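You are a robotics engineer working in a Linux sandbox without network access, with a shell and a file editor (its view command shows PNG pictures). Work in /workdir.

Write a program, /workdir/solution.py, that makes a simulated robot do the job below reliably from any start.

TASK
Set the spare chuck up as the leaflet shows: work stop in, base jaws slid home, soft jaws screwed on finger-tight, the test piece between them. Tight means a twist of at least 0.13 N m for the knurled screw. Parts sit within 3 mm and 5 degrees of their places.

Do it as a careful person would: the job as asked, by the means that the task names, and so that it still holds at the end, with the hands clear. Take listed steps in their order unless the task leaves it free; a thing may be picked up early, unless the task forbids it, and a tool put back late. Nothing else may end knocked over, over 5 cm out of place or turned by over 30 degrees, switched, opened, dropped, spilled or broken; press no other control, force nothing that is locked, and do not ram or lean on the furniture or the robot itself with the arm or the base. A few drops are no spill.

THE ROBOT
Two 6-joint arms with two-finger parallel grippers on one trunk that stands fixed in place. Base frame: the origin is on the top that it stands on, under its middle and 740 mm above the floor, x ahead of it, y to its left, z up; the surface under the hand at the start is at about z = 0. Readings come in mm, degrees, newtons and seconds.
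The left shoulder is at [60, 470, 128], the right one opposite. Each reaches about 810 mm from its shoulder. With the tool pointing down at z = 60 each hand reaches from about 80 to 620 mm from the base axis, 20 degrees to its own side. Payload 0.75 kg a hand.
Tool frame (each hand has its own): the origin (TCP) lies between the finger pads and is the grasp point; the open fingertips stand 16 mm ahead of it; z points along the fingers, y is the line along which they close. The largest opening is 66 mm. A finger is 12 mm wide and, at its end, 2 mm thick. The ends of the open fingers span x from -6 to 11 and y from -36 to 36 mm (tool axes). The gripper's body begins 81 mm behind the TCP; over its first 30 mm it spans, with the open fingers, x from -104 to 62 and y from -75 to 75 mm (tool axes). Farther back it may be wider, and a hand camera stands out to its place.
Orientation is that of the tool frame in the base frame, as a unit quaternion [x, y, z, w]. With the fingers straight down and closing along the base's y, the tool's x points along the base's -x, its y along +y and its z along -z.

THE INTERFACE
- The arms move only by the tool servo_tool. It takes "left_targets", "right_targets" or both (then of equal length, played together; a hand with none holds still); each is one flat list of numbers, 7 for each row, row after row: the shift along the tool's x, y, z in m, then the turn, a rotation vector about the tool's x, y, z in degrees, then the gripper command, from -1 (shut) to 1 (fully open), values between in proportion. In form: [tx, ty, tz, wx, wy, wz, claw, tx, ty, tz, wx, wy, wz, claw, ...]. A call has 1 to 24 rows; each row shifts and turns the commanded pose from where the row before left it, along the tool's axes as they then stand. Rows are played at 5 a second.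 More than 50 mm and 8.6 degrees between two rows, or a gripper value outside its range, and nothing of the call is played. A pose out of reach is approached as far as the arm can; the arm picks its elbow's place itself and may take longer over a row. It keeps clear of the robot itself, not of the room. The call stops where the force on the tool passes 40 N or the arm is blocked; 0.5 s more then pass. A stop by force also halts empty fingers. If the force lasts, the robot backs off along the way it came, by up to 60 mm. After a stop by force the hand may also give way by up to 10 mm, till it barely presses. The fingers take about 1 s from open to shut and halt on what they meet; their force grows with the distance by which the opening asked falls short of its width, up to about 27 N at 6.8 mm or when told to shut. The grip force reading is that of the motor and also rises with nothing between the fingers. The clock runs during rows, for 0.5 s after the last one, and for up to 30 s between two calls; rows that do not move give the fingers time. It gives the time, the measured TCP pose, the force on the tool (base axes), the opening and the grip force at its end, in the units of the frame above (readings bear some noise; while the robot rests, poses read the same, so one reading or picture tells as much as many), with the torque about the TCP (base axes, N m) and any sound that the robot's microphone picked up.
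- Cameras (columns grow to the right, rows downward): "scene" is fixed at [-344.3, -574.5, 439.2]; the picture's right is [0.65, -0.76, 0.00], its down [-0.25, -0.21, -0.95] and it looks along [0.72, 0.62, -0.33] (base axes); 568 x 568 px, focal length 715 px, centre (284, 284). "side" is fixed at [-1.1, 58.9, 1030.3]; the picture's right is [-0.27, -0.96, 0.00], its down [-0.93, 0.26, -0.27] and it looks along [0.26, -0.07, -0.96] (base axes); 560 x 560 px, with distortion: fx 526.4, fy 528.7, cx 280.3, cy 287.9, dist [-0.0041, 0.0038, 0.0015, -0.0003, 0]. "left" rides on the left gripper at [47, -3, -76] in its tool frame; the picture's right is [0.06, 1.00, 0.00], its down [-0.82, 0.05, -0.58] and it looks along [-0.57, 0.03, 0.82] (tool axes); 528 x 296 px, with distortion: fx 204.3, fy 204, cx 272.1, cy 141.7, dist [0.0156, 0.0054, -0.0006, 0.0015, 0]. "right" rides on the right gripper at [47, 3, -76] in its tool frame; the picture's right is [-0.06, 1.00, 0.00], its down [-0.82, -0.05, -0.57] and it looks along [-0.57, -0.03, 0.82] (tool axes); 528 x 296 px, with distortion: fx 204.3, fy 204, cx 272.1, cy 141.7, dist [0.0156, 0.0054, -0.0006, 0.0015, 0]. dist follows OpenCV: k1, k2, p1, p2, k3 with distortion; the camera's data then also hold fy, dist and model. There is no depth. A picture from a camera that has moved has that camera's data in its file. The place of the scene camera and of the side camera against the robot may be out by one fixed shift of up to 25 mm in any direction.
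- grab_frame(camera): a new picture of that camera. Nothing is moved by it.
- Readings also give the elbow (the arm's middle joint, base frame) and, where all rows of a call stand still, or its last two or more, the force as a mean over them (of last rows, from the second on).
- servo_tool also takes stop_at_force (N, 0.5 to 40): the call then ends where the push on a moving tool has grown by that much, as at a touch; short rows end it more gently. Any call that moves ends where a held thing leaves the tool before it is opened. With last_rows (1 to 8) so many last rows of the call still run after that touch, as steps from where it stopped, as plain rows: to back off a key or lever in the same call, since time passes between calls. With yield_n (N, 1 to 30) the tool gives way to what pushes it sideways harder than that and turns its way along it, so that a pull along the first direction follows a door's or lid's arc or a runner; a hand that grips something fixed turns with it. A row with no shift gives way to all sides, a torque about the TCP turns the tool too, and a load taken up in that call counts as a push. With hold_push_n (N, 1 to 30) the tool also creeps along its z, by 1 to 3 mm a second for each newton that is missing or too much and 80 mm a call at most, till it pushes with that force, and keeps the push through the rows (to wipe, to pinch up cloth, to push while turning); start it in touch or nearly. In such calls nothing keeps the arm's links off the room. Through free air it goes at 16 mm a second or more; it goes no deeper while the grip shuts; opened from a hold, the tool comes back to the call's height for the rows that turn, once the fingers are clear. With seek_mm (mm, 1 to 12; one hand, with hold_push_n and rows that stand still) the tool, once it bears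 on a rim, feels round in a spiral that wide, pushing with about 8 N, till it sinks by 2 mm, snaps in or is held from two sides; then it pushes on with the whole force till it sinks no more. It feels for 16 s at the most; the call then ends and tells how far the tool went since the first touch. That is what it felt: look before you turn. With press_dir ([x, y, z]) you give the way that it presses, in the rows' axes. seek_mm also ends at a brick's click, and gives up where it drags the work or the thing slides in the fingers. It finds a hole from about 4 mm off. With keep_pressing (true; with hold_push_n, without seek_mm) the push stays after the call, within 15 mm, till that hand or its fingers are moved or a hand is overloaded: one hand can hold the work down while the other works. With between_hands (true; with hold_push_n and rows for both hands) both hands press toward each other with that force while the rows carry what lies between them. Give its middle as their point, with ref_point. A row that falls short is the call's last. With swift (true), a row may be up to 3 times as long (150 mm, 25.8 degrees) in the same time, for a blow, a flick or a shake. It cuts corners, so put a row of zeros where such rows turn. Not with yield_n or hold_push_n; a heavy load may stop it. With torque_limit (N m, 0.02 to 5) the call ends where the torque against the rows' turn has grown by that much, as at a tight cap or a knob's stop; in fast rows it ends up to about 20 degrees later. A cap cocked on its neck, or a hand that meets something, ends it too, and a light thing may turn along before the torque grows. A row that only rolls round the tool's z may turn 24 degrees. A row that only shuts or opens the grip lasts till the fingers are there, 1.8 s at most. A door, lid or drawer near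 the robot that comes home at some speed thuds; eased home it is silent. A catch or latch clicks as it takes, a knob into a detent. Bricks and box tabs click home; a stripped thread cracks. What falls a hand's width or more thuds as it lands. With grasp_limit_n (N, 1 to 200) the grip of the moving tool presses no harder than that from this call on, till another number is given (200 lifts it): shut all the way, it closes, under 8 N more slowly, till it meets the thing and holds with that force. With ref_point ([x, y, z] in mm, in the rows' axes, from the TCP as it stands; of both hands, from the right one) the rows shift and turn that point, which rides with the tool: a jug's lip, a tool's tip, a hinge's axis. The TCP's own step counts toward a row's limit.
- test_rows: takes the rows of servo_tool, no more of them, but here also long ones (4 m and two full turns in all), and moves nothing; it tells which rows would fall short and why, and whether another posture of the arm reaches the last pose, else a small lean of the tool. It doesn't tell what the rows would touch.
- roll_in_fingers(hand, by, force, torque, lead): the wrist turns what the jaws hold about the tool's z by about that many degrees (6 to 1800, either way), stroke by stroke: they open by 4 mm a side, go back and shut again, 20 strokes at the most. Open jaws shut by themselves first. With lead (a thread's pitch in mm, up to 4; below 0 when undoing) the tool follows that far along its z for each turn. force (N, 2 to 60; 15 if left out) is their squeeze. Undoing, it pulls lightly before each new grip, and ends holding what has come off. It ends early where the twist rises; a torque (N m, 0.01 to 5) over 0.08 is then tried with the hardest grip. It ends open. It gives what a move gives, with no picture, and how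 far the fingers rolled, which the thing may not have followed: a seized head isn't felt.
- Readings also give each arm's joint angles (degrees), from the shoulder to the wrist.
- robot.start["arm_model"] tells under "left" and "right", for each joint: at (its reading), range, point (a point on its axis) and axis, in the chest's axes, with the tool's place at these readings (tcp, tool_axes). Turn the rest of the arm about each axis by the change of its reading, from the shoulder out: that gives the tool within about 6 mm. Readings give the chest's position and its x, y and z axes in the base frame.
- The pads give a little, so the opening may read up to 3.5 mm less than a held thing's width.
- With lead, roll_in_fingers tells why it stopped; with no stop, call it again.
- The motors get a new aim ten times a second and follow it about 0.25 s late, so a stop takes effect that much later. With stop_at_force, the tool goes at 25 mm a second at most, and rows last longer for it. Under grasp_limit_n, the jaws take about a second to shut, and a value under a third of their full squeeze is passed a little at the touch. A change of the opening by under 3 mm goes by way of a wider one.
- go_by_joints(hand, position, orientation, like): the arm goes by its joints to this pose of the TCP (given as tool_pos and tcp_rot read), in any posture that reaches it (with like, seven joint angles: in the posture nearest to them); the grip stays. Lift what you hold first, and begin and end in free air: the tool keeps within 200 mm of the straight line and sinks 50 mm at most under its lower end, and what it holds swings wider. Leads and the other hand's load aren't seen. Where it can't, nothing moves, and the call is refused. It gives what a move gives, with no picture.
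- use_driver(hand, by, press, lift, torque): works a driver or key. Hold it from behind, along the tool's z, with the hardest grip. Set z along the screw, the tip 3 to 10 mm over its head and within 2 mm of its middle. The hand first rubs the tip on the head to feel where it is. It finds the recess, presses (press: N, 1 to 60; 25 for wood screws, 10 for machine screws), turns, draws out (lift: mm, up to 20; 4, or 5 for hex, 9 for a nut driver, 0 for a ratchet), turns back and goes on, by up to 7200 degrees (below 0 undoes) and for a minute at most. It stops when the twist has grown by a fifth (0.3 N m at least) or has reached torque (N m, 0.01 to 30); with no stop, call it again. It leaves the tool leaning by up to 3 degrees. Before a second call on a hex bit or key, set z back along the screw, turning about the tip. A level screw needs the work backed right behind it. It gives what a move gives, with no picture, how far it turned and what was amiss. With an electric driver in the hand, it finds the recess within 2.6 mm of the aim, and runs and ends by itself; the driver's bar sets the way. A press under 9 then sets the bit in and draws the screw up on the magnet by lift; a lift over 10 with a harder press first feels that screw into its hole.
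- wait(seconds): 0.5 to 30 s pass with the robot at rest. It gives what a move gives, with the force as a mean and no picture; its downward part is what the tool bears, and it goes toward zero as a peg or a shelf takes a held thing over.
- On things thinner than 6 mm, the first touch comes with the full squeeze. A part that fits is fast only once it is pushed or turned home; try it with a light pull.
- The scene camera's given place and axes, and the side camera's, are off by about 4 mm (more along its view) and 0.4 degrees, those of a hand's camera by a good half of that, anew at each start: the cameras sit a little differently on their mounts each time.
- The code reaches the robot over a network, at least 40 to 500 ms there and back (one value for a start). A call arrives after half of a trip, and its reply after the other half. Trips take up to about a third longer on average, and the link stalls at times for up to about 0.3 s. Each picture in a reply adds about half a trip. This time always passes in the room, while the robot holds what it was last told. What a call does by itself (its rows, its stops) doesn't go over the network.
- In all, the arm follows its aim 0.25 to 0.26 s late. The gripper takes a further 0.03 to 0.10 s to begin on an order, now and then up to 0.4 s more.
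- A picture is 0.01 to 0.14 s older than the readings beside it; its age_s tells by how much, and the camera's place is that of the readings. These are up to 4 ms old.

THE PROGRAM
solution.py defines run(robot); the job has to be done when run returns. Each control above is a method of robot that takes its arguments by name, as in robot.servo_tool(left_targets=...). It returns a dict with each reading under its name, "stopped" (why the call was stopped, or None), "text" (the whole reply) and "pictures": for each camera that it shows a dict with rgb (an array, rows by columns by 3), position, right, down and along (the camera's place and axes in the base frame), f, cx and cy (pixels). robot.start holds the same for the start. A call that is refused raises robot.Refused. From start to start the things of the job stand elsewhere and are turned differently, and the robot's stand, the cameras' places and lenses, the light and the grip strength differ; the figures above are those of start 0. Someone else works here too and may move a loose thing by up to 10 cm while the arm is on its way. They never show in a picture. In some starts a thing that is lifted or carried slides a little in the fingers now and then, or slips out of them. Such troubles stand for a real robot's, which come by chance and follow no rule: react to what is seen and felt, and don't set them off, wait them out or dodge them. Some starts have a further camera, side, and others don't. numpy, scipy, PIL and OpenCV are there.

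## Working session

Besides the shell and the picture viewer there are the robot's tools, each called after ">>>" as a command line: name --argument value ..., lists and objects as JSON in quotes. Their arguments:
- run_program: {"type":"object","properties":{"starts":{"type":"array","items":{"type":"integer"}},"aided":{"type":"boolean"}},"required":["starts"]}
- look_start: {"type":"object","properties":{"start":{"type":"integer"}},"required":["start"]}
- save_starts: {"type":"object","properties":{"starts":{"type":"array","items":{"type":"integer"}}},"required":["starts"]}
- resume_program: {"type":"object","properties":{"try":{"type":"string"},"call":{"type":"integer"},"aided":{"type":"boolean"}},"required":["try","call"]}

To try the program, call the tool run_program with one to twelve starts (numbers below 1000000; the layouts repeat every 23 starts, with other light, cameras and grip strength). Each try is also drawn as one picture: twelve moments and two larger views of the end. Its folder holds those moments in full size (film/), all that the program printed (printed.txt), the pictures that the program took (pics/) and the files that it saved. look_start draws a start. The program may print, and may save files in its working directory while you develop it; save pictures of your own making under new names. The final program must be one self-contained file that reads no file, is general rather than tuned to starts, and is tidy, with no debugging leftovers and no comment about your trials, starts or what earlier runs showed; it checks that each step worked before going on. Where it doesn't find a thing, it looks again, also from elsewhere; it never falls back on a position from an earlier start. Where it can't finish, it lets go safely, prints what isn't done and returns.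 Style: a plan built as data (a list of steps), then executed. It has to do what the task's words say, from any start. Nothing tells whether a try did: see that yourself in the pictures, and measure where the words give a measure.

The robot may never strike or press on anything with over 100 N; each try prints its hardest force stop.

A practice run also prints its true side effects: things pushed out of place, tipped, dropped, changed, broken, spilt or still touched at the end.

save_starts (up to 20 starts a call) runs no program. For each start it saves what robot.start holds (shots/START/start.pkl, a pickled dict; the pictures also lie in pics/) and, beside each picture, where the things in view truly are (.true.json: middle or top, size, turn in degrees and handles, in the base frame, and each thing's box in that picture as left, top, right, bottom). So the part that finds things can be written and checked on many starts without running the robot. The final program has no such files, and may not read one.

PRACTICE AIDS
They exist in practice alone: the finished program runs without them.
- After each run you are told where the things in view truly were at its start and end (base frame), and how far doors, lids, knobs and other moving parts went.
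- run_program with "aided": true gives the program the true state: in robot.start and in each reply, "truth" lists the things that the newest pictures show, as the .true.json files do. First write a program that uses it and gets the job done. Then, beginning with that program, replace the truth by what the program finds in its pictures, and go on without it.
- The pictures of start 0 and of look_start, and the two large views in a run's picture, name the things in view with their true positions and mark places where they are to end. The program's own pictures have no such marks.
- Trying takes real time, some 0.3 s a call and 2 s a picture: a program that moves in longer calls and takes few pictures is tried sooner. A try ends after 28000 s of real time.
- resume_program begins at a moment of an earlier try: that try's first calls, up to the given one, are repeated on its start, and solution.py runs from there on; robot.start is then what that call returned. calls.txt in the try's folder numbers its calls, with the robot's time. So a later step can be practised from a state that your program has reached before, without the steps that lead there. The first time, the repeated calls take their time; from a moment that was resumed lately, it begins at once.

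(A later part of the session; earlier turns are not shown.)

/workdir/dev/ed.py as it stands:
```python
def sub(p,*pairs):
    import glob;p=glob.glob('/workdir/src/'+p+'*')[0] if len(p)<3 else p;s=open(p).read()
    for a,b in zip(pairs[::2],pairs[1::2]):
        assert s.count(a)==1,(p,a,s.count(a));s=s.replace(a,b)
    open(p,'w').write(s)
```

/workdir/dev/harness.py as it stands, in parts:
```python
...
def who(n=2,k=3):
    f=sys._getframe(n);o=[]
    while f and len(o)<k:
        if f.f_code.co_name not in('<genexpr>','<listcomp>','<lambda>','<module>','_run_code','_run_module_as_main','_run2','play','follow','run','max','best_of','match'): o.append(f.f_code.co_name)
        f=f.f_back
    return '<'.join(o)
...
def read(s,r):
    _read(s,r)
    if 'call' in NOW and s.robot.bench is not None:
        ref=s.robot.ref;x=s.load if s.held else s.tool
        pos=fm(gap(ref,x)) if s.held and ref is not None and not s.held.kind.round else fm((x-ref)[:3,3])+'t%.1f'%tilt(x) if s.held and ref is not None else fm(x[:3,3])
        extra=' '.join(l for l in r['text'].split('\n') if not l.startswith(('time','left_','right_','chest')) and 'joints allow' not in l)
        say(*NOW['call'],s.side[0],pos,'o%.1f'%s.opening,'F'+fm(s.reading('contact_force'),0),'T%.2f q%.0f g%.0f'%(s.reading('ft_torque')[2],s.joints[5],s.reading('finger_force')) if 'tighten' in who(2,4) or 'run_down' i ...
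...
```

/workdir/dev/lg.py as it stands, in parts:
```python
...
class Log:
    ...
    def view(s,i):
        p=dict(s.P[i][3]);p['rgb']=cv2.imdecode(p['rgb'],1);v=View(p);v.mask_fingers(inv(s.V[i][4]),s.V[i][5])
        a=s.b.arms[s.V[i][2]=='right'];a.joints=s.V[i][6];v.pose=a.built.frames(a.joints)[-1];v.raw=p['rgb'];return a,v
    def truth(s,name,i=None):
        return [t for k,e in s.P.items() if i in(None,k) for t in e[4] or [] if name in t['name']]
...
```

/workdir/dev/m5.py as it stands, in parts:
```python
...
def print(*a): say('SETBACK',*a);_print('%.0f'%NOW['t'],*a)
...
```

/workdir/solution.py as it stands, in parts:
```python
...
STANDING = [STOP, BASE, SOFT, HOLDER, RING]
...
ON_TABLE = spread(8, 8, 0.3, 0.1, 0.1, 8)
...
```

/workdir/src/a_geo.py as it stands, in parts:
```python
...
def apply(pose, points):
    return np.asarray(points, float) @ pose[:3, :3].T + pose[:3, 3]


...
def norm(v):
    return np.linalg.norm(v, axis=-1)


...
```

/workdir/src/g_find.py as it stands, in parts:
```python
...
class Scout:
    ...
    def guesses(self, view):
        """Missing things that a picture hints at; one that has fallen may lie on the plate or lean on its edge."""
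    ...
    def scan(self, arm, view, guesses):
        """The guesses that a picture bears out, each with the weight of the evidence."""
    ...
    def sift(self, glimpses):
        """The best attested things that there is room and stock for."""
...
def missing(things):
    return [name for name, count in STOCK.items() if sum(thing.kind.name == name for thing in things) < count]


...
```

```bash
cd /workdir && cat src/h_job.py src/i_plan.py
```

```text
# ---------------------------------------------------------------- handling

PITCHES = (0, 10, -10, 20, -20, 30, -30, 40, -40, 50)
SEARCH = [(0, 0), (0, 0)] + [apply(rot(z=137.5 * k), (0.4 * np.sqrt(k), 0, 0))[:2] for k in range(1, 9)]
CIRCLE = np.array([apply(rot(z=angle), (1, 0, 0)) for angle in range(0, 405, 45)])
TIP = 17.0
OVER_PARTS = 57.0
Grasp = namedtuple("Grasp", "cost arm grasp width righting start end")


def grasp_of(kind, turn, pitch):
    """The pose of a part in the tool's frame when the fingers, so turned and pitched, hold it."""
    x, top, low = kind.hold
    pads = shift(0 if turn % 180 else x, 0, (top + low) / 2) @ rot(z=turn) @ rot(y=-pitch)
    tool = pads @ DOWN @ shift(-2.5, 0, (top - low) / 2 - TIP)
    return inv(shift(z=low - apply(tool, FINGER_EDGE[1:3])[:, 2].min()) @ tool)


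def open_for(width):
    return min(width + 18, WIDEST)


def spins(kind):
    """The turns that leave a thing as it is."""
    return [rot(z=spin) for spin in (range(0, 360, 15) if kind.round else [0])]


def turns(pose):
    """Ways that end at one place, each with another turn."""
    return [(pose @ rot(z=turn))[None] for turn in range(0, 360, 30)]


class Fitter:
    """Picks parts up and puts them into the chuck."""

    def __init__(self, bench, scout):
        self.bench, self.scout = bench, scout

    def strain(self, arm, tools, opening, thing):
        """How awkward the worst of these poses is; infinite where the arm can't take one or would hit something."""
        spots = [other.middle for other in self.bench.things if other.kind is not LEAFLET] + [*SHOULDERS.values()]
        border, worst = ConvexHull(np.array(spots)[:, :2]).equations, 0.0
        for tool in tools:
            joints, slack = arm.built.solve(tool), arm.built.slack(tool)
            leeway = np.minimum(joints - LOWEST, HIGHEST - joints).min()
            if slack < 0 or leeway < 2:
                return np.inf
            points = arm.body(tool, opening)
            room = self.bench.clearance(points, thing)
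            if room < 0.5 or points[:, 2].min() < 1:
                return np.inf
            overhang = (points[:, :2] @ border[:, :2].T + border[:, 2]).max()
            worst = max(worst, max(0, 24 - slack) ** 2 / 8 + 2 * max(0, 10 - leeway)
                        + max(0, overhang - 60) + 10 * max(0, 2 - room) + max(0, 130 - tilt(tool)))
        return worst

    def plan_grasp(self, thing, kind, ways):
        """The easiest grasp for taking a thing, as this kind, along one of the ways; None if there is none."""
        if kind is not thing.kind and kind is not thing.kind.righted:
            return None
        righting = np.eye(4) if kind is thing.kind else thing.kind.shape.pose
        poses, best = [thing.pose @ spin for spin in spins(thing.kind)], None
        by_ends = kind is thing.kind and kind.righted and kind.righted.round
        sides = range(0, 360, 360 if thing.kind.round else 90 if by_ends else 180)
        for pitch, arm, turn in product(PITCHES, self.bench.arms, sides):
            cost = abs(pitch) * (1 if pitch > 0 else 1.5) + turn % 180 / 3
            if best and best.cost <= cost:
                continue
            grasp, width = grasp_of(thing.kind, turn, pitch), thing.kind.size[turn % 180 == 0]
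            starts = [self.strain(arm, [pose @ inv(grasp)], open_for(width), thing) for pose in poses]
            if min(starts) < np.inf:
                ends = [self.strain(arm, way @ inv(grasp @ righting), width + 8, thing) for way in ways]
                cost += min(starts) + min(ends)
                if cost < (best.cost if best else np.inf):
                    best = Grasp(cost, arm, grasp, width, righting, poses[np.argmin(starts)], ways[np.argmin(ends)][-1])
        return best

    def take(self, thing, kind, ways):
        """Grip a thing so that it can go, as this kind, along one of the ways; gives the arm and that way's end."""
        bench, lying = self.bench, thing.kind
        over = shift(z=max(OVER_PARTS - thing.pose[2, 3], lying.size[2] + 12) - lying.hold[2])
        for _ in range(3):
            plan = self.plan_grasp(thing, kind, ways)
            if not plan:
                raise Setback(f"no hand can take the {kind.name}")
            arm, thing.pose = plan.arm, plan.start
            bench.make_way(arm)
            arm.part_fingers(open_for(plan.width))
            bench.travel(arm, over @ thing.pose @ inv(plan.grasp))
            if not bench.measure(arm, thing, thing.doubt):
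                self.scout.lose(thing)
                raise Setback(f"the {kind.name} isn't where it was")
            if np.abs(gap(plan.start, thing.pose)).max() < 8:
                break
        arm.settle(over @ thing.pose @ inv(plan.grasp), 3, 6)
        arm.settle(thing.pose @ inv(plan.grasp), 1.5, 1.5)
        arm.grip(0)
        arm.width = plan.width
        if not arm.grips():
            self.scout.lose(thing)
            raise Setback(f"the fingers didn't shut on the {kind.name}")
        slip = gap(np.eye(4), inv(arm.tool) @ thing.pose @ inv(plan.grasp)) * (1, 0, 1, 0, 1, 0)
        arm.held, arm.grasp = thing, nudged(np.eye(4), slip) @ plan.grasp @ plan.righting
        if thing.pose[2, 3] < HOLDER_TOP:
            thing.origin = thing.pose
        thing.kind, thing.origin, thing.doubt = kind, thing.origin @ plan.righting, ON_TABLE
        return arm, plan.end

    def pick(self, thing, kind, ways):
        arm, end = self.take(thing, kind, ways)
        arm.move(shift(z=24) @ arm.tool, 7)
        return arm, end

    def free_spots(self, thing, near):
        """The places on the table where a thing can be set down, those near a point first."""
        spots = grid(np.arange(130, self.bench.chuck.pose[0, 3] + 130, 50), range(-375, 376, 50), 8)
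        return sorted((spot[:2] for spot in spots if self.bench.clearance(spot[None], thing) > 45
                       and min(norm((spot - foot)[:2]) for foot in SHOULDERS.values()) > 190),
                      key=lambda spot: norm(spot - near[:2]))

    def fetch(self, thing, kind, way):
        """Take a part for a way; one that has toppled or is out of reach is first turned or moved on the table."""
        ways = [way @ spin for spin in spins(kind)]

        def direct(part):
            return (part.kind is kind or kind is SCREW) and self.plan_grasp(part, kind, ways)

        def righting(part):
            stage = part.kind.righted
            return stage and stage is not SCREW and self.plan_grasp(part, stage, turns(part.pose))

        def station(stage, near):
            options = []
            for spot in self.free_spots(thing, near)[:8]:
                for end in turns(shift(*spot)):
                    part, there = Thing(stage, end[0]), self.plan_grasp(thing, stage, [end])
                    if there and (onward := direct(part) or righting(part)):
                        options.append((there.cost + onward.cost + norm(spot - near[:2]) / 5, stage, [end]))
            return options and min(options, key=lambda option: option[0])[1:]

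        for _ in range(3):
            if not direct(thing):
                self.bench.things.remove(thing)
                stop = (thing.kind.righted and kind is not SCREW and station(thing.kind.righted, thing.middle)
                        or station(thing.kind, (thing.middle + way[-1][:3, 3]) / 2))
                self.bench.things.append(thing)
                if not stop:
                    raise Setback(f"no hand can bring the {kind.name} to its place")
                self.put_down(*self.pick(thing, *stop))
        return self.pick(thing, kind, ways)

    def check_load(self, arm, seat):
        """See how the load lies in the hand, and that it can still be seated like that."""
        self.bench.look(arm)
        if not arm.load_seen or self.strain(arm, [shift(z=3) @ seat @ inv(arm.grasp)], arm.opening, arm.held) == np.inf:
            raise Setback(f"the {arm.held.kind.name} has shifted too far in the fingers")

    def lower(self, kind, seat, depth):
        """Put a part down into a seat whose rim it meets so many mm higher."""
        arm, seat = self.fetch(self.scout.loose(kind), kind, np.array([shift(z=depth + 4) @ seat, seat]))

        def at(height, offset=(0, 0)):
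            return shift(*offset, height) @ seat @ inv(arm.grasp)

        def height():
            return (arm.load - seat)[2, 3]

        self.bench.travel(arm, at(depth + 16))
        for offset in SEARCH:
            self.check_load(arm, seat)
            arm.settle(at(depth + 4, offset), 1.2, 3, 4)
            arm.press(at(depth - 5.5, offset), (0, 0, -1))
            for size in (0.7, 1.4):
                if height() > depth - 3.5:
                    arm.stir(at(depth - 5.5, offset), (0, 0, -1), size * CIRCLE)
            if height() < depth - 2.2:
                arm.press(at(0), (0, 0, -5), 3)
                if height() > 1.2:
                    arm.stir(at(0), (0, 0, -5), 0.7 * CIRCLE)
                if height() < 1.2 + depth / 7:
                    return self.let_go(arm, seat)
            arm.move(at(depth + 7))
        raise Setback(f"the {kind.name} doesn't go into its place")

    def slide(self, home):
        """Feed a base jaw into its slot, nose up onto the slot's floor, then level it and push it home."""
        half = BASE.size[0] / 2
        mouth = home @ shift(CHUCK_RADIUS - BASE_HOME)
        inward, down = -mouth[:3, 0], -mouth[:3, 2]

        def jaw(out, aside=0.0, up=0.3, rise=0.0):
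            return mouth @ shift(out, aside, up) @ rot(y=rise) @ shift(half)

        def at(*place):
            return jaw(*place) @ inv(arm.grasp)

        def nose():
            return apply(inv(mouth) @ arm.load, (-half, 0, 0))

        def push_home():
            arm.press(at(BASE_HOME - CHUCK_RADIUS - half), 6 * inward, 4, stop_at_force=20)
            return self.let_go(arm, home)

        thing = self.scout.loose(BASE)
        if (np.abs(gap(home, thing.pose)) < (45, 3, 4, 5, 5, 5)).all():
            arm, _ = self.take(thing, BASE, [home[None]])
            return push_home()
        arm, _ = self.fetch(thing, BASE, np.array([jaw(4, 0, 6, 5), home]))
        self.bench.travel(arm, at(-20, 0, 45))
        self.check_load(arm, home)
        arm.settle(at(4, 0, 32, 5), 2, 5)
        for _, aside in SEARCH:
            arm.settle(at(3, aside, 6, 5), 1.2, 2.5)
            arm.press(at(-0.8, aside, 6, 5), 2 * inward)
            arm.press(at(-1.2, aside, -1.5, 5), 2 * inward + 2 * down, 1.5)
            arm.press(at(-3.5, aside, -1, 5), inward + down)
            for size in (0.8, 1.6):
                if nose()[0] > -2.5:
                    arm.stir(at(-3, aside, -1, 5), inward + down, size * CIRCLE[:, 1:2] * mouth[:3, 1])
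            self.bench.look(arm)
            if nose()[0] < -2 and abs(nose()[2]) < 2:
                arm.press(at(-5), 2 * inward, 3)
                arm.press(at(-9), 2 * inward)
                if nose()[0] < -7.5:
                    return push_home()
            arm.press(at(4, 0, nose()[2]), -2 * inward)
            self.check_load(arm, home)
        raise Setback("the base jaw doesn't go into its slot")

    def release(self, arm):
        """Ease off, open and draw the hand up."""
        thing = arm.held
        arm.follow([arm.joints])
        thing.pose, arm.held = arm.load, None
        arm.grip(min(arm.width + 8, WIDEST))
        arm.move(shift(z=thing.top + 14 - apply(arm.tool, FINGER_EDGE)[:, 2].min()) @ arm.tool, 7)
        arm.grip(WIDEST)
        return thing

    def let_go(self, arm, seat):
        """Release the load and see that it sits in its seat."""
        thing = self.release(arm)
        thing.pose = seat
        if not self.bench.measure(arm, thing, IN_PLACE):
            self.scout.lose(thing)
            raise Setback(f"the {thing.kind.name} can't be seen in its place")
        if norm(thing.middle - apply(seat, (0, 0, thing.kind.size[2] / 2))) > 3.5 or tilt(thing.pose) > 4:
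            raise Setback(f"the {thing.kind.name} doesn't sit in its place")
        thing.fitted = True
        return thing

    def put_down(self, arm, pose):
        """Set the load down outside the chuck."""
        self.bench.travel(arm, shift(z=25) @ pose @ inv(arm.grasp))
        self.bench.look(arm)
        arm.settle(shift(z=22) @ pose @ inv(arm.grasp), 1.5, 4)
        arm.press(pose @ inv(arm.grasp), (0, 0, -4), 3)
        self.release(arm).pose = pose

    def recover(self):
        """After a setback, empty the hands and lift them clear."""
        for arm in self.bench.arms:
            thing = arm.held
            if thing:
                if arm.grips():
                    self.put_down(arm, thing.origin)
                else:
                    thing.pose, arm.held = arm.load, None
                self.scout.lose(thing)
            if arm.aim is not None:
                arm.grip(min(arm.opening + 8, WIDEST))
                arm.move(self.bench.raised(arm, arm.tool))


# ---------------------------------------------------------------- the screws

TIGHT = 0.13
STROKE = 330.0
STEP_TOP = SLOT_FLOOR + BASE_TOP + SOFT_TOP
SCREWED_DOWN = SLOT_FLOOR + BASE_TOP + SOFT_LOW - SHANK
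ON_THREAD = spread(2, 2, 2, 1, 1, 1)
AROUND_SCREW = 25.0


class Screwing:
    """A hand over a screw that stands in its jaw."""

    def __init__(self, bench, screw, slot):
        self.bench, self.screw = bench, screw
        self.slot = bench.chuck.pose @ rot(z=slot)
        self.arm = max(bench.arms, key=lambda arm: arm.built.slack(self.over(0)))

    @property
    def head(self):
        """The screw's head in the frame of its slot."""
        return apply(inv(self.slot) @ self.screw.pose, (0, 0, SCREW_TOP - 4))

    @property
    def jaw_out(self):
        return self.head[0] - THREAD_X - BASE_HOME

    @property
    def thread_left(self):
        return self.screw.pose[2, 3] - SCREWED_DOWN

    def over(self, height):
        """Over the screw, with the fingertips so high above the jaw's step."""
        return self.slot @ shift(*self.head[:2], STEP_TOP + height + TIP) @ DOWN

    def wound_back(self, height):
        return self.over(height) @ rot(z=-STROKE / 2 - self.arm.built.solve(self.over(height))[5])

    def lengthwise(self, height):
        """With the fingers closing along the slot, where the jaw can't slide out from between them."""
        return min((self.over(height) @ rot(z=turn) @ shift(-1.5) for turn in (-90, 90)),
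                   key=lambda tool: abs(self.arm.built.solve(tool)[5]))

    def approach(self, tool):
        self.bench.make_way(self.arm)
        self.arm.part_fingers(AROUND_SCREW)
        self.bench.travel(self.arm, tool)
        self.measure()

    def measure(self):
        if not self.bench.measure(self.arm, self.screw, ON_THREAD):
            raise Setback("the screw can't be seen in its jaw")

    def take(self, tool):
        self.arm.settle(tool, 0.8, 1.2)
        self.arm.grip(0)
        self.arm.width = SCREW.size[1]
        if not self.arm.grips():
            raise Setback("the fingers didn't shut on the screw")

    def leave(self):
        self.arm.grip(AROUND_SCREW - 1)
        self.arm.move(shift(z=12) @ self.arm.tool)

    def run_down(self):
        """Turn stroke by stroke, slowly toward the end, until the head bears on the jaw."""
        arm = self.arm
        self.approach(self.wound_back(16))
        for _ in range(9):
            quick = np.clip((self.thread_left - 1.5) / LEAD * 360, 0, STROKE)
            self.take(self.wound_back(0))
            arm.press(arm.tool, (0, 0, -2))
            free = arm.roll(quick, torque_limit=0.07) and arm.roll(STROKE - quick, 8, torque_limit=0.07)
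            self.leave()
            self.measure()
            if not free and self.thread_left < 2:
                return
            arm.roll(-STROKE / 2 - arm.joints[5])
        raise Setback("the screw doesn't run down")

    def tighten(self):
        """Twist until the wrist has twice felt the twist asked for, each time on until the fingers slip."""
        arm, felt = self.arm, 0
        for _ in range(6):
            self.approach(self.lengthwise(12) @ rot(z=-30))
            self.take(self.lengthwise(-1) @ rot(z=-30))
            arm.follow([arm.joints])
            end = arm.joints[5] + 60
            felt += not arm.roll(40, 3, torque_limit=TIGHT)
            arm.roll(end - arm.joints[5], 4)
            self.leave()
            if felt == 2:
                return
        raise Setback("the screw doesn't get tight")

    def shift_jaw(self, goal, least, most):
        """Have the jaw stand so many mm out from its end stop; the shutting fingers draw it along."""
        for grace in (0, 0.3, 0.6, 0.8, 0.8):
            self.approach(self.lengthwise(14))
            if least - grace < self.jaw_out < most + grace:
                return
            step = np.clip(goal - self.jaw_out, -5, 5)
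            self.arm.grip(AROUND_SCREW + 2 * abs(step))
            self.take(shift(*step * self.slot[:3, 0]) @ self.lengthwise(1))
            self.leave()
        raise Setback("the jaw doesn't stay at home")


# ---------------------------------------------------------------- the plan

class Job:
    """The steps of the leaflet."""

    def __init__(self, robot):
        self.bench = Bench(robot)
        self.scout = Scout(self.bench)
        self.fitter = Fitter(self.bench, self.scout)
        self.tops = {}

    def find_chuck(self):
        self.scout.find_chuck()

    def fit_stop(self):
        self.fitter.lower(STOP, self.bench.chuck.pose @ shift(z=CHUCK_TOP - SPIGOT), SPIGOT)

    def fit_base_jaw(self, slot):
        home = self.bench.chuck.pose @ rot(z=slot) @ shift(BASE_HOME, 0, SLOT_FLOOR)
        self.tops[slot] = self.fitter.slide(home)

    def stack(self, slot, kind, spot, height, depth):
        """Lower a part to a height, over a spot of the part that went into this slot last."""
        below = self.tops[slot].pose
        seat = shift(*apply(below, spot)[:2], height) @ rot(z=bearing(below[:, 0]))
        self.tops[slot] = self.fitter.lower(kind, seat, depth)

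    def fit_soft_jaw(self, slot):
        self.stack(slot, SOFT, (THREAD_X - SOFT_HOLE_X, 0, BASE_TOP), SLOT_FLOOR + BASE_TOP, PINS)

    def set_screw(self, slot):
        self.stack(slot, SCREW, (SOFT_HOLE_X, 0, SOFT_LOW), SLOT_FLOOR + BASE_TOP, SOFT_LOW)

    def screwing(self, slot):
        return Screwing(self.bench, self.tops[slot], slot)

    def run_screw_down(self, slot):
        self.screwing(slot).run_down()

    def tighten_screw(self, slot):
        self.screwing(slot).tighten()

    def leave_room(self, slot):
        self.screwing(slot).shift_jaw(1.3, 0.4, 2.5)

    def fit_test_piece(self):
        floor = CHUCK_TOP - SPIGOT + STOP_TOP
        self.fitter.lower(RING, self.bench.chuck.pose @ shift(z=floor), STEP_TOP - floor)

    def close_jaw(self, slot):
        self.screwing(slot).shift_jaw(0, -3, 1.2)

    def withdraw(self):
        for arm in self.bench.arms:
            self.bench.park(arm)


Step = namedtuple("Step", "what action arguments", defaults=[()])


def for_each_slot(*steps):
    return [Step(f"{what} (slot {number})", action, (slot,))
            for number, slot in enumerate(SLOTS, 1) for what, action in steps]


PLAN = [
    Step("find the chuck", Job.find_chuck),
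    Step("put the work stop in", Job.fit_stop),
    *for_each_slot(("slide a base jaw home", Job.fit_base_jaw)),
    *for_each_slot(("put a soft jaw on", Job.fit_soft_jaw)),
    *for_each_slot(("set a screw in", Job.set_screw)),
    *for_each_slot(("run the screw down", Job.run_screw_down),
                   ("tighten the screw", Job.tighten_screw),
                   ("leave room for the test piece", Job.leave_room)),
    Step("put the test piece between the jaws", Job.fit_test_piece),
    *for_each_slot(("bring the jaw up to the test piece", Job.close_jaw)),
    Step("take the hands away", Job.withdraw),
]
TRIES = 5


def carry_out(job, step):
    """Try a step until it has worked; tells whether it has."""
    for _ in range(TRIES):
        try:
            step.action(job, *step.arguments)
            return True
        except Setback as setback:
            print(f"{step.what}: {setback}")
        for _ in range(3):
            with suppress(Setback):
                job.fitter.recover()
                break
    return False


def run(robot):
    job = Job(robot)
    for number, step in enumerate(PLAN):
        if not carry_out(job, step):
            with suppress(Setback):
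                job.withdraw()
            print("Not done: " + "; ".join(step.what for step in PLAN[number:-1]))
            return
    print("The chuck is set up.")
```

```bash
cd /workdir && cat dev/harness.py dev/m1.py dev/build.py; echo -----; cat dev/m5.py; echo ----; cat dev/p1.py; echo ----; cat dev/lg.py; echo ---; cat dev/s3.py; echo ---; cat dev/ed.py
```

```text
# ---------------------------------------------------------------- dev harness
import pickle, time, traceback, sys, base64, zlib
np.set_printoptions(precision=1, suppress=True, linewidth=200)
for _i,_k in enumerate(TOPPLED): globals()['TOPPLED%d'%_i]=_k
EV=[];TXT=[];NOW={'t':0,'pic':-1,'truth':{}}
def say(*a):
    TXT.append('%.0f '%NOW['t']+' '.join(str(x) for x in a))
def fm(a,d=1): return '['+' '.join(f'{x:.{d}f}' for x in np.ravel(a))+']'
def who(n=2,k=3):
    f=sys._getframe(n);o=[]
    while f and len(o)<k:
        if f.f_code.co_name not in('<genexpr>','<listcomp>','<lambda>','<module>','_run_code','_run_module_as_main','_run2','play','follow','run','max','best_of','match'): o.append(f.f_code.co_name)
        f=f.f_back
    return '<'.join(o)
class Spy:
    def __init__(s,r): s.r=r;s.start=r.start;s.Refused=r.Refused;s.n=CALL0;s.bench=None;s.ref=None
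    def __getattr__(s,name):
        def call(**k):
            try: r=getattr(s.r,name)(**k)
            except s.r.Refused as e: say('REFUSED',name,e);raise
            s.n+=1
            if name=='grab_frame':
                NOW['pic']+=1;p=dict(r['pictures'][k['camera']]);p['rgb']=cv2.imencode('.png',p['rgb'])[1];EV.append(('pic',NOW['pic'],k['camera'],p,r.get('truth'),snapshot(s.bench)))
            elif 'time' in r:
                NOW['t']=r['time'];NOW['call']=(s.n,'' if name=='servo_tool' else name[:5],who(2,2),len(k.get('left_targets',k.get('right_targets',[])))//7)
            return r
        return call
def snapshot(b):
    if b is None: return None
    return [(t.kind.name,t.pose.copy(),t.fitted) for t in b.things]
_read=Arm.read
def read(s,r):
    _read(s,r)
    if 'call' in NOW and s.robot.bench is not None:
        ref=s.robot.ref;x=s.load if s.held else s.tool
        pos=fm(gap(ref,x)) if s.held and ref is not None and not s.held.kind.round else fm((x-ref)[:3,3])+'t%.1f'%tilt(x) if s.held and ref is not None else fm(x[:3,3])
        extra=' '.join(l for l in r['text'].split('\n') if not l.startswith(('time','left_','right_','chest')) and 'joints allow' not in l)
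        say(*NOW['call'],s.side[0],pos,'o%.1f'%s.opening,'F'+fm(s.reading('contact_force'),0),'T%.2f q%.0f g%.0f'%(s.reading('ft_torque')[2],s.joints[5],s.reading('finger_force')) if 'tighten' in who(2,4) or 'run_down' in who(2,4) else '',extra[:330])
Arm.read=read
_fit=View.fit
def fit(s,shape,prior,doubt,start=None,blockers=(),*a,**k):
    f=_fit(s,shape,prior,doubt,start,blockers,*a,**k)
    nm=next((v.name for v in globals().values() if isinstance(v,Kind) and v.shape is shape),'other')
    w=who(2,2)
    if not w.startswith(('find_mount','scan','detect')):
        EV.append(('fit',NOW['pic'],nm,tuple(f),prior,doubt,s.outline(shape,f.pose,blockers)[1].astype(np.float32),s.pose.copy()))
        key=(NOW['pic'],nm)
        if NOW.get('key')==key:
            if f.share<=NOW['share']: return f
            TXT.pop()
        NOW['key'],NOW['share']=key,f.share
        say('  pic',NOW['pic'],w.split('<')[0],nm,'%.2f'%f.share,f.hits,fm(gap(prior,f.pose)))
    return f
View.fit=fit
_run=Arm.run
def _run2(s,path):
    q0=s.joints.copy();_run(s,path);EV.append(('move',s.side,q0,np.array(path),s.aim.copy(),s.joints.copy(),s.held.kind.name if s.held else None))
Arm.run=_run2
_picture=Arm.picture
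def picture(s):
    v=_picture(s);EV.append(('view',NOW['pic'],s.side,v.pose.copy(),s.built.mount.copy(),s.opening,s.joints.copy()));return v
Arm.picture=picture
class P(pickle.Pickler):
    def persistent_id(s,o):
        if isinstance(o,Spy): return 'robot'
        if isinstance(o,(Kind,type)) and not isinstance(o,np.dtype):
            for k,v in globals().items():
                if v is o and k!='_k' and (isinstance(o,Kind) or o.__module__==Arm.__module__): return k
def save_state(spy,name,state):
    import io;b=io.BytesIO()
    for a in spy.bench.arms: a.reply={k:v for k,v in a.reply.items() if k not in('pictures','arm_model')}
    P(b).dump(state);open(f'state_{name}_{spy.n}.bin','wb').write(b.getvalue());say('=== STATE',name,'call',spy.n)
def load_state(spy,blob):
    import io
    class U(pickle.Unpickler):
        def persistent_load(s,k): return spy if k=='robot' else globals()[k]
    return U(io.BytesIO(zlib.decompress(base64.b64decode(blob)))).load()
def dump():
    pickle.dump(EV,open('ev.pkl','wb'));open('trace.txt','w').write('\n'.join(TXT)+'\n')
_pg=Fitter.plan_grasp
def pg(s,thing,kind,ways):
    t=time.process_time();c=_pg(s,thing,kind,ways)
    if c and who(2,1)=='pick':
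        a=c.arm;T=c.end@inv(c.grasp@c.righting);s.bench.robot.ref=c.end
        say('PLAN',kind.name,fm(thing.kind.size,0),a.side,'pitch %.0f'%np.degrees(np.arcsin(-inv(c.grasp)[2,0])),'cost %.0f slack %.0f'%(c.cost,a.built.slack(T)),fm(a.built.solve(c.start@inv(c.grasp)),0),fm(a.built.solve(T),0),'cpu %.1f'%(time.process_time()-t))
    return c
Fitter.plan_grasp=pg
_sv=Scout.survey
def sv(s,*a):
    t=time.process_time();p=NOW['pic'];_sv(s,*a);say('SURVEY pics',p+1,NOW['pic'],'missing',missing(s.bench.things),'cpu %.0f'%(time.process_time()-t))
Scout.survey=sv
_print=print
def print(*a): say('SETBACK',*a);_print('%.0f'%NOW['t'],*a)
def run(robot):
    spy=Spy(robot)
    try:
        if STATE: job,first=load_state(spy,STATE)
        else: job,first=Job(spy),0
        spy.bench=job.bench
        for i,step in list(enumerate(PLAN))[first:LAST]:
            save_state(spy,i,(job,i));say('STEP',step.what)
            if 'HOOK' in globals(): HOOK(job,i)
            if not carry_out(job,step): print('GAVE UP at',i);break
        else: save_state(spy,LAST,(job,LAST))
    except Exception: print(traceback.format_exc()[-350:])
    finally: dump()
# build.py MAIN [LAST] [state file]   -> dev solution;  build.py final -> clean solution
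import sys,glob,base64,zlib
s=''.join(open(f).read() for f in sorted(glob.glob('/workdir/src/*.py')))
if sys.argv[1]!='final':
    st=base64.b64encode(zlib.compress(open(glob.glob(sys.argv[3])[0],'rb').read())) if len(sys.argv)>3 else None
    s+=open('/workdir/dev/harness.py').read()+f'CALL0={glob.glob(sys.argv[3])[0].split("_")[-1][:-4] if st else 0}\nSTATE={st!r}\nLAST={sys.argv[2] if len(sys.argv)>2 else 99}\n'+open(f'/workdir/dev/{sys.argv[1]}.py').read()
open('/workdir/solution.py','w').write(s);compile(s,'s','exec')
if len(sys.argv)>3: print(glob.glob(sys.argv[3])[0])
-----
# practice only: topple parts on purpose, then photograph them from the sweeps
def HOOK(job,i):
    if i!=1: return
    b,F=job.bench,job.fitter;job.scout.survey();rs=np.random.RandomState(int(b.chuck.pose[0,3]*10)%1000);lost=[]
    for kind,how,n in ((BASE,'side',0),(BASE,'end',1),(SOFT,'side',0),(SOFT,'end',1),(SCREW,'',0),(SCREW,'',2),(RING,'end',0)):
        th=[t for t in b.things if t.kind is kind][n]
        for _ in range(2):
          try:
            spots=F.free_spots(th.middle)[:6] if kind is SCREW else [th.pose[:2,3]]+F.free_spots(th.middle)[:5]
            R={'side':rot(x=52*rs.choice([-1,1])),'end':rot(y=-74 if kind is not RING else 62),'':rot(y=15)}[how]
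            z=-apply(R,corners(kind))[:,2].min()+(4 if how else 15)
            ways=[(shift(*sp,z)@rot(z=a)@R)[None] for sp in spots[:3] for a in range(0,360,30)]
            arm,end=F.pick(th,kind,ways);b.travel(arm,end@inv(arm.grasp));th.pose,arm.held=arm.load,None
            arm.grip(WIDEST);arm.move(arm.tool@shift(z=-35),7);arm.move(b.raised(arm,arm.tool));lost.append(th);break
          except Setback as e: print('topple',kind.name,e);F.recover();break
    for th in lost: job.scout.lose(th)
    save_state(b.robot,'T',(job,1))
    for x,ys,way in SWEEPS[:2]:
        for y in ys:
            arm=b.arms[y<0];b.make_way(arm);arm.part_fingers(WIDEST);b.travel(arm,shift(x,y,210)@rot(z=-90*way*np.sign(y))@DOWN);arm.picture()
    say('CLOSE from pic',NOW['pic']+1)
    for th in lost:
        arm=b.arms[int(th.middle[1]<b.chuck.middle[1])];b.make_way(arm)
        for roll in (0,70,-70): b.travel(arm,b.outlook(arm,th.middle*(1,1,0),240,roll));arm.picture()
    raise Exception('done')
_pg=Fitter.plan_grasp
def pg(s,thing,kind,ways):
    t=time.process_time();c=_pg(s,thing,kind,ways)
    if c and who(2,1)=='pick':
        a=c.arm;T=c.end@inv(c.grasp@c.righting);s.bench.robot.ref=c.end
        say('PLAN',kind.name,fm(thing.kind.size,0),a.side,'pitch %.0f'%np.degrees(np.arcsin(-inv(c.grasp)[2,0])),'cost %.0f slack %.0f'%(c.cost,a.built.slack(T)),fm(a.built.solve(c.start@inv(c.grasp)),0),fm(a.built.solve(T),0),'cpu %.1f'%(time.process_time()-t))
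    return c
Fitter.plan_grasp=pg
_sv=Scout.survey
def sv(s,*a):
    t=time.process_time();p=NOW['pic'];_sv(s,*a);say('SURVEY pics',p+1,NOW['pic'],'missing',missing(s.bench.things),'cpu %.0f'%(time.process_time()-t))
Scout.survey=sv
_print=print
def print(*a): say('SETBACK',*a);_print('%.0f'%NOW['t'],*a)
def run(robot):
    spy=Spy(robot)
    try:
        if STATE: job,first=load_state(spy,STATE)
        else: job,first=Job(spy),0
        spy.bench=job.bench
        for i,step in list(enumerate(PLAN))[first:LAST]:
            save_state(spy,i,(job,i));say('STEP',step.what)
            if 'HOOK' in globals(): HOOK(job,i)
            if not carry_out(job,step): print('GAVE UP at',i);break
        else: save_state(spy,LAST,(job,LAST))
    except Exception: print(traceback.format_exc()[-350:])
    finally: dump()
----
# offline: planner feasibility on all layouts + toppled cases
import glob,pickle,sys,time,json,types
for f in sorted(glob.glob('/workdir/src/*.py')): exec(open(f).read())
np.set_printoptions(precision=1,suppress=True,linewidth=200)
K={k.name:k for k in (HOLDER,STOP,BASE,SOFT,SCREW,RING)}
def make(s):
    st=pickle.load(open(f'/workdir/shots/{s}/start.pkl','rb'));job=Job(types.SimpleNamespace(start=st));b=job.bench
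    D={}
    for f in glob.glob(f'/workdir/shots/{s}/**/*.true.json',recursive=True):
        T=json.load(open(f));T=T['things'] if isinstance(T,dict) else T
        for t in T: D[(t['name'],tuple(t['centre']))]=t
    c=[t['centre'] for t in D.values() if t['name']=='parts bin'];c=(c[0][0]-250,c[0][1]+490) if c else (335,0)
    b.chuck=Thing(CHUCK,shift(*c));b.things.append(b.chuck)
    for t in D.values():
        if t['name'] in K: b.things.append(Thing(K[t['name']],shift(*t['centre'][:2],t['foot_top_z'][0])@rot(z=t['yaw'])))
    L=[t for t in D.values() if t['name']=='leaflet'];b.things.append(Thing(LEAFLET,shift(*L[0]['centre'][:2])@rot(z=L[0]['yaw']+90) if L else shift(610,-5)))
    job.scout.hint=None;return job
class Done(Exception): pass
LOG=[]
def pick(s,thing,kind,ways):
    c=s.plan_grasp(thing,kind,ways)
    if not c: raise Setback('no hand')
    LOG.append('%s%s%.0f/%.0f'%(kind.name[0] if not thing.kind.righted else kind.name[0].upper()+str(int(thing.kind.size[2])),c.arm.side[0].upper(),np.degrees(np.arcsin(-inv(c.grasp)[2,0])),c.cost));thing.kind,thing.pose=kind,c.end;s.last=thing;return c.arm,c.end
Fitter.pick=pick;Fitter.put_down=lambda s,a,p:LOG.append('(down)')
_f=Fitter.fetch
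def fetch(s,*a): _f(s,*a);raise Done
Fitter.fetch=fetch
for n in('lower','slide'):
    def w(s,*a,f=getattr(Fitter,n)):
        try: f(s,*a)
        except Done: s.last.fitted=True;return s.last
    setattr(Fitter,n,w)
def go(a):
    s,mode=a;job=make(s);LOG.clear();t=time.time();rs=np.random.RandomState(s)
    if mode:
        for nm in (BASE,SOFT,SCREW,RING):
            th=[t for t in job.bench.things if t.kind is nm];ks=[k for k in TOPPLED if k.name==nm.name]
            if not th: continue
            th=th[rs.randint(len(th))];th.kind=ks[rs.randint(len(ks))]
            th.pose=shift(*th.pose[:2,3]+((-55,0) if nm is SCREW else 0))@rot(z=rs.rand()*360)
    for step in PLAN[1:]:
        if step.action in(Job.fit_stop,Job.fit_base_jaw,Job.fit_soft_jaw,Job.set_screw,Job.fit_test_piece):
            try: step.action(job,*step.arguments)
            except (Setback,AttributeError) as e: LOG.append('FAIL:'+str(e)[:32])
            except KeyError: pass
    return f'{s} {job.bench.chuck.pose[:2,3]} {time.time()-t:.0f}s '+' '.join(l for l in LOG if not l.endswith('0/0'))
if __name__=='__main__':
    from multiprocessing import Pool
    print('\n'.join(Pool(2).map(go,[(s,int(sys.argv[1])) for s in range(0,23,int(sys.argv[2]))])))
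----
# helpers for offline work on logged runs
import sys,glob,pickle,types,cv2,time
exec(''.join(open(f).read() for f in sorted(glob.glob('/workdir/src/*.py'))))
cv2.setNumThreads(1);np.set_printoptions(precision=1,suppress=True,linewidth=200)
for _i,_k in enumerate(TOPPLED): globals()['TOPPLED%d'%_i]=_k
class U(pickle.Unpickler):
    def persistent_load(s,k): return None if k=='robot' else globals()[k]
class Log:
    def __init__(s,run,state=2):
        s.dir=run if '/' in run else '/workdir/runs/'+run.replace('s','_start');s.name=s.dir.split('/')[-1].replace('_start','s')
        s.job,_=U(open(glob.glob(f'{s.dir}/state_{state}_*')[0],'rb')).load();s.b=s.job.bench
        s.EV=pickle.load(open(f'{s.dir}/ev.pkl','rb'));s.P={e[1]:e for e in s.EV if e[0]=='pic'};s.V={e[1]:e for e in s.EV if e[0]=='view'}
        c=[t['centre'] for e in s.P.values() for t in e[4] or [] if t['name']=='parts bin']
        s.off=s.b.chuck.pose@shift(250-c[0][0],-490-c[0][1]) if c else np.eye(4)   # truth frame -> my frame
    def view(s,i):
        p=dict(s.P[i][3]);p['rgb']=cv2.imdecode(p['rgb'],1);v=View(p);v.mask_fingers(inv(s.V[i][4]),s.V[i][5])
        a=s.b.arms[s.V[i][2]=='right'];a.joints=s.V[i][6];v.pose=a.built.frames(a.joints)[-1];v.raw=p['rgb'];return a,v
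    def truth(s,name,i=None):
        return [t for k,e in s.P.items() if i in(None,k) for t in e[4] or [] if name in t['name']]
def kn(k): return next(n for n,v in globals().items() if v is k and n not in('_k','k'))
def ds(t): return f'{kn(t.kind)} {t.pose[:3,3].round()} {bearing(t.pose[:,0]):.0f}'
---
# offline replay of the survey on run 016
import sys;sys.argv=sys.argv[:1]
exec(open('/workdir/dev/s1.py').read().split('def job')[0])
import io
def state(run,n):
    class U(pickle.Unpickler):
        def persistent_load(s,k): return None if k=='robot' else globals()[k]
    return U(open(glob.glob(f'{run}/state_{n}_*')[0],'rb')).load()
def job(run):
    V=views(run);T=truth(V);b=state(run,0)[0];S=Scout(b);G=[];t0=time.time()
    for i in range(6,15):
        v=V[i];arm=b.arms[v.side=='right'];arm.joints=v.joints
        for k in STANDING: G+=S.scan(arm,v,k)
        F=S.sift(G)
        if not missing(F): break
    o=[]
    for t in F:
        d=min([gap(p,t.pose) for n,p in T if n==t.kind.name],key=lambda g:norm(g[:3]))
        o.append('%s %.2f e%.0f%s'%(t.kind.name[:3],sum(w for w,x in G if x.kind is t.kind and norm(x.middle-t.middle)<8),norm(d[:3]),'/%.0f'%d[5] if t.kind in(BASE,SOFT) else ''))
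    return f'{run[-2:]} pics {i} {time.time()-t0:.0f}s {missing(F)} '+'; '.join(sorted(o))
if __name__=='__main__':
    from multiprocessing import Pool
    print('\n'.join(Pool(2).map(job,sorted(glob.glob('/workdir/runs/016_*')))))
---
def sub(p,*pairs):
    import glob;p=glob.glob('/workdir/src/'+p+'*')[0] if len(p)<3 else p;s=open(p).read()
    for a,b in zip(pairs[::2],pairs[1::2]):
        assert s.count(a)==1,(p,a,s.count(a));s=s.replace(a,b)
    open(p,'w').write(s)
```

```bash
cd /workdir && python3 - <<'E'
exec(open('dev/ed.py').read())
sub('dev/m1.py',"who(2,1)=='pick'","who(2,1)=='take'")
sub('dev/m5.py',"who(2,1)=='pick'","who(2,1)=='take'")
sub('dev/harness.py',"'%.2f'%f.share,f.hits,","'%.2f/%.2f'%(f.share,f.weakest),f.hits,")
sub('dev/p1.py',"job.scout.hint=None;","")
E
python3 dev/build.py m1 && cat > dev/s4.py <<'E'
# offline replay of standing survey with current code on logged runs
exec(open('/workdir/dev/lg.py').read())
def job(run):
    L=Log(run,1);b=L.b;S=L.job.scout;S.lost=None;S.kinds=STANDING;G=[];t0=time.time()
    for t in b.things: t.doubt=ON_TABLE
    tr=open(L.dir+'/trace.txt').read().split('\n');l=[x for x in tr if 'SURVEY' in x][0].split();a,z=int(l[3]),int(l[4])
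    T={(t['name'],tuple(t['centre'])):t for i in range(a,z+1) for t in L.truth('',i)}.values()
    for i in range(a,z+1):
        arm,v=L.view(i);G+=S.scan(arm,v,S.guesses(v));F=S.sift(G)
        if not missing(F): break
    o=[]
    for t in F:
        d=min([norm((apply(L.off,x['centre'])-t.middle)[:2]) for x in T if x['name']==t.kind.name] or [-1])
        o.append('%s %.2f e%.0f'%(t.kind.name[:3],sum(w for w,x in G if x.kind is t.kind and norm(x.middle-t.middle)<8),d))
    ph=[(w,x) for w,x in G if all(norm(x.middle-t.middle)>15 for t in F)]
    return f'{run} pics {i}/{z} {time.time()-t0:.0f}s {missing(F)} '+'; '.join(sorted(o))+' PH '+' '.join('%s%.2f'%(x.kind.name[:3],w) for w,x in ph)
if __name__=='__main__':
    from multiprocessing import Pool
    print('\n'.join(Pool(2).map(job,sys.argv[1:])))
E
time python3 dev/s4.py 020s1 020s11 020s13 020s2 020s20 020s22 020s3 020s6 020s8 020s9
```

```text
020s1 pics 16/16 40s [] bas 0.25 e1; bas 0.58 e1; bas 0.67 e1; knu 1.13 e1; knu 1.37 e1; knu 1.57 e1; scr 1.72 e1; sof 0.38 e2; sof 0.70 e1; sof 1.16 e1; tes 1.13 e3; wor 1.95 e3 PH sof0.11 scr0.06 scr0.04 scr0.01 scr0.08 bas0.01 scr0.13 scr0.21 scr0.04
020s11 pics 25/25 73s [] bas 1.44 e2; bas 1.86 e1; bas 2.12 e2; knu 0.27 e0; knu 0.32 e1; knu 0.62 e1; scr 0.63 e0; sof 1.12 e0; sof 1.24 e1; sof 2.28 e1; tes 1.08 e0; wor 1.78 e2 PH sof0.05 sof0.01 scr0.07 sof0.10 scr0.03 scr0.03 bas0.01 bas0.05 sof0.06
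020s13 pics 11/11 21s [] bas 0.33 e2; bas 0.39 e1; bas 0.83 e1; knu 0.24 e4; knu 0.25 e2; knu 0.27 e1; scr 0.52 e2; sof 0.39 e2; sof 0.91 e1; sof 1.28 e1; tes 0.58 e3; wor 0.86 e1 PH tes0.10 scr0.00 scr0.17 tes0.00
020s2 pics 23/23 66s ['screw holder'] bas 1.16 e3; bas 1.34 e1; bas 1.92 e1; knu 0.43 e1; knu 0.70 e1; knu 0.80 e1; sof 2.18 e3; sof 3.34 e1; sof 4.48 e1; tes 0.97 e3; wor 1.10 e1 PH scr0.04 tes0.01 scr0.06 scr0.00 sof0.03 scr0.11 scr0.18 sof0.03 scr0.06 scr0.01 wor0.02
020s20 pics 15/15 40s ['screw holder'] bas 0.26 e1; bas 0.62 e1; bas 1.29 e1; knu 0.45 e1; knu 0.48 e1; knu 0.55 e1; sof 0.47 e2; sof 0.92 e1; sof 1.10 e1; tes 1.35 e1; wor 2.31 e0 PH sof0.06 sof0.00 scr0.05 scr0.14 scr0.03
020s22 pics 25/25 81s [] bas 1.25 e1; bas 1.44 e1; bas 2.22 e0; knu 0.44 e1; knu 0.52 e1; knu 0.82 e1; scr 0.84 e2; sof 3.61 e2; sof 4.24 e1; sof 4.52 e1; tes 1.00 e1; wor 1.04 e1 PH scr0.03 bas0.04 sof0.03 scr0.02 scr0.01 scr0.08 sof0.04 scr0.04 bas0.03 sof0.09 scr0.04 tes0.05 sof0.01
020s3 pics 15/15 40s ['screw holder'] bas 0.72 e2; bas 1.05 e1; bas 1.43 e2; knu 0.36 e1; knu 0.41 e1; knu 0.52 e1; sof 0.54 e1; sof 1.81 e0; sof 2.22 e1; tes 0.72 e2; wor 0.78 e3 PH sof0.05 scr0.00 scr0.05 scr0.05 tes0.09 scr0.09 scr0.06
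020s6 pics 14/14 37s [] bas 0.30 e0; bas 0.40 e1; bas 0.46 e1; knu 0.62 e1; knu 1.40 e0; knu 1.41 e1; scr 0.21 e22; sof 0.35 e1; sof 0.72 e2; sof 1.72 e1; tes 0.81 e1; wor 1.53 e2 PH sof0.02 scr0.08 scr0.02 scr0.05
020s8 pics 24/24 76s ['screw holder'] bas 0.66 e1; bas 1.14 e1; bas 1.80 e1; knu 0.34 e2; knu 0.35 e2; knu 0.74 e2; sof 3.10 e1; sof 3.20 e1; sof 4.73 e1; tes 1.02 e2; wor 1.03 e1 PH sof0.04 scr0.00 sof0.12 sof0.07 scr0.03 scr0.09 bas0.00 sof0.00 scr0.01 scr0.02 scr0.01 tes0.06 sof0.00
020s9 pics 16/16 43s ['screw holder'] bas 0.64 e1; bas 0.85 e2; bas 0.95 e1; knu 0.47 e1; knu 0.87 e1; knu 0.89 e1; sof 0.61 e0; sof 0.83 e0; sof 0.91 e1; tes 1.36 e1; wor 2.45 e0 PH sof0.08 scr0.01 scr0.01 scr0.01 scr0.06
real	5m10.209s
user	8m25.623s
sys	0m0.431s
```

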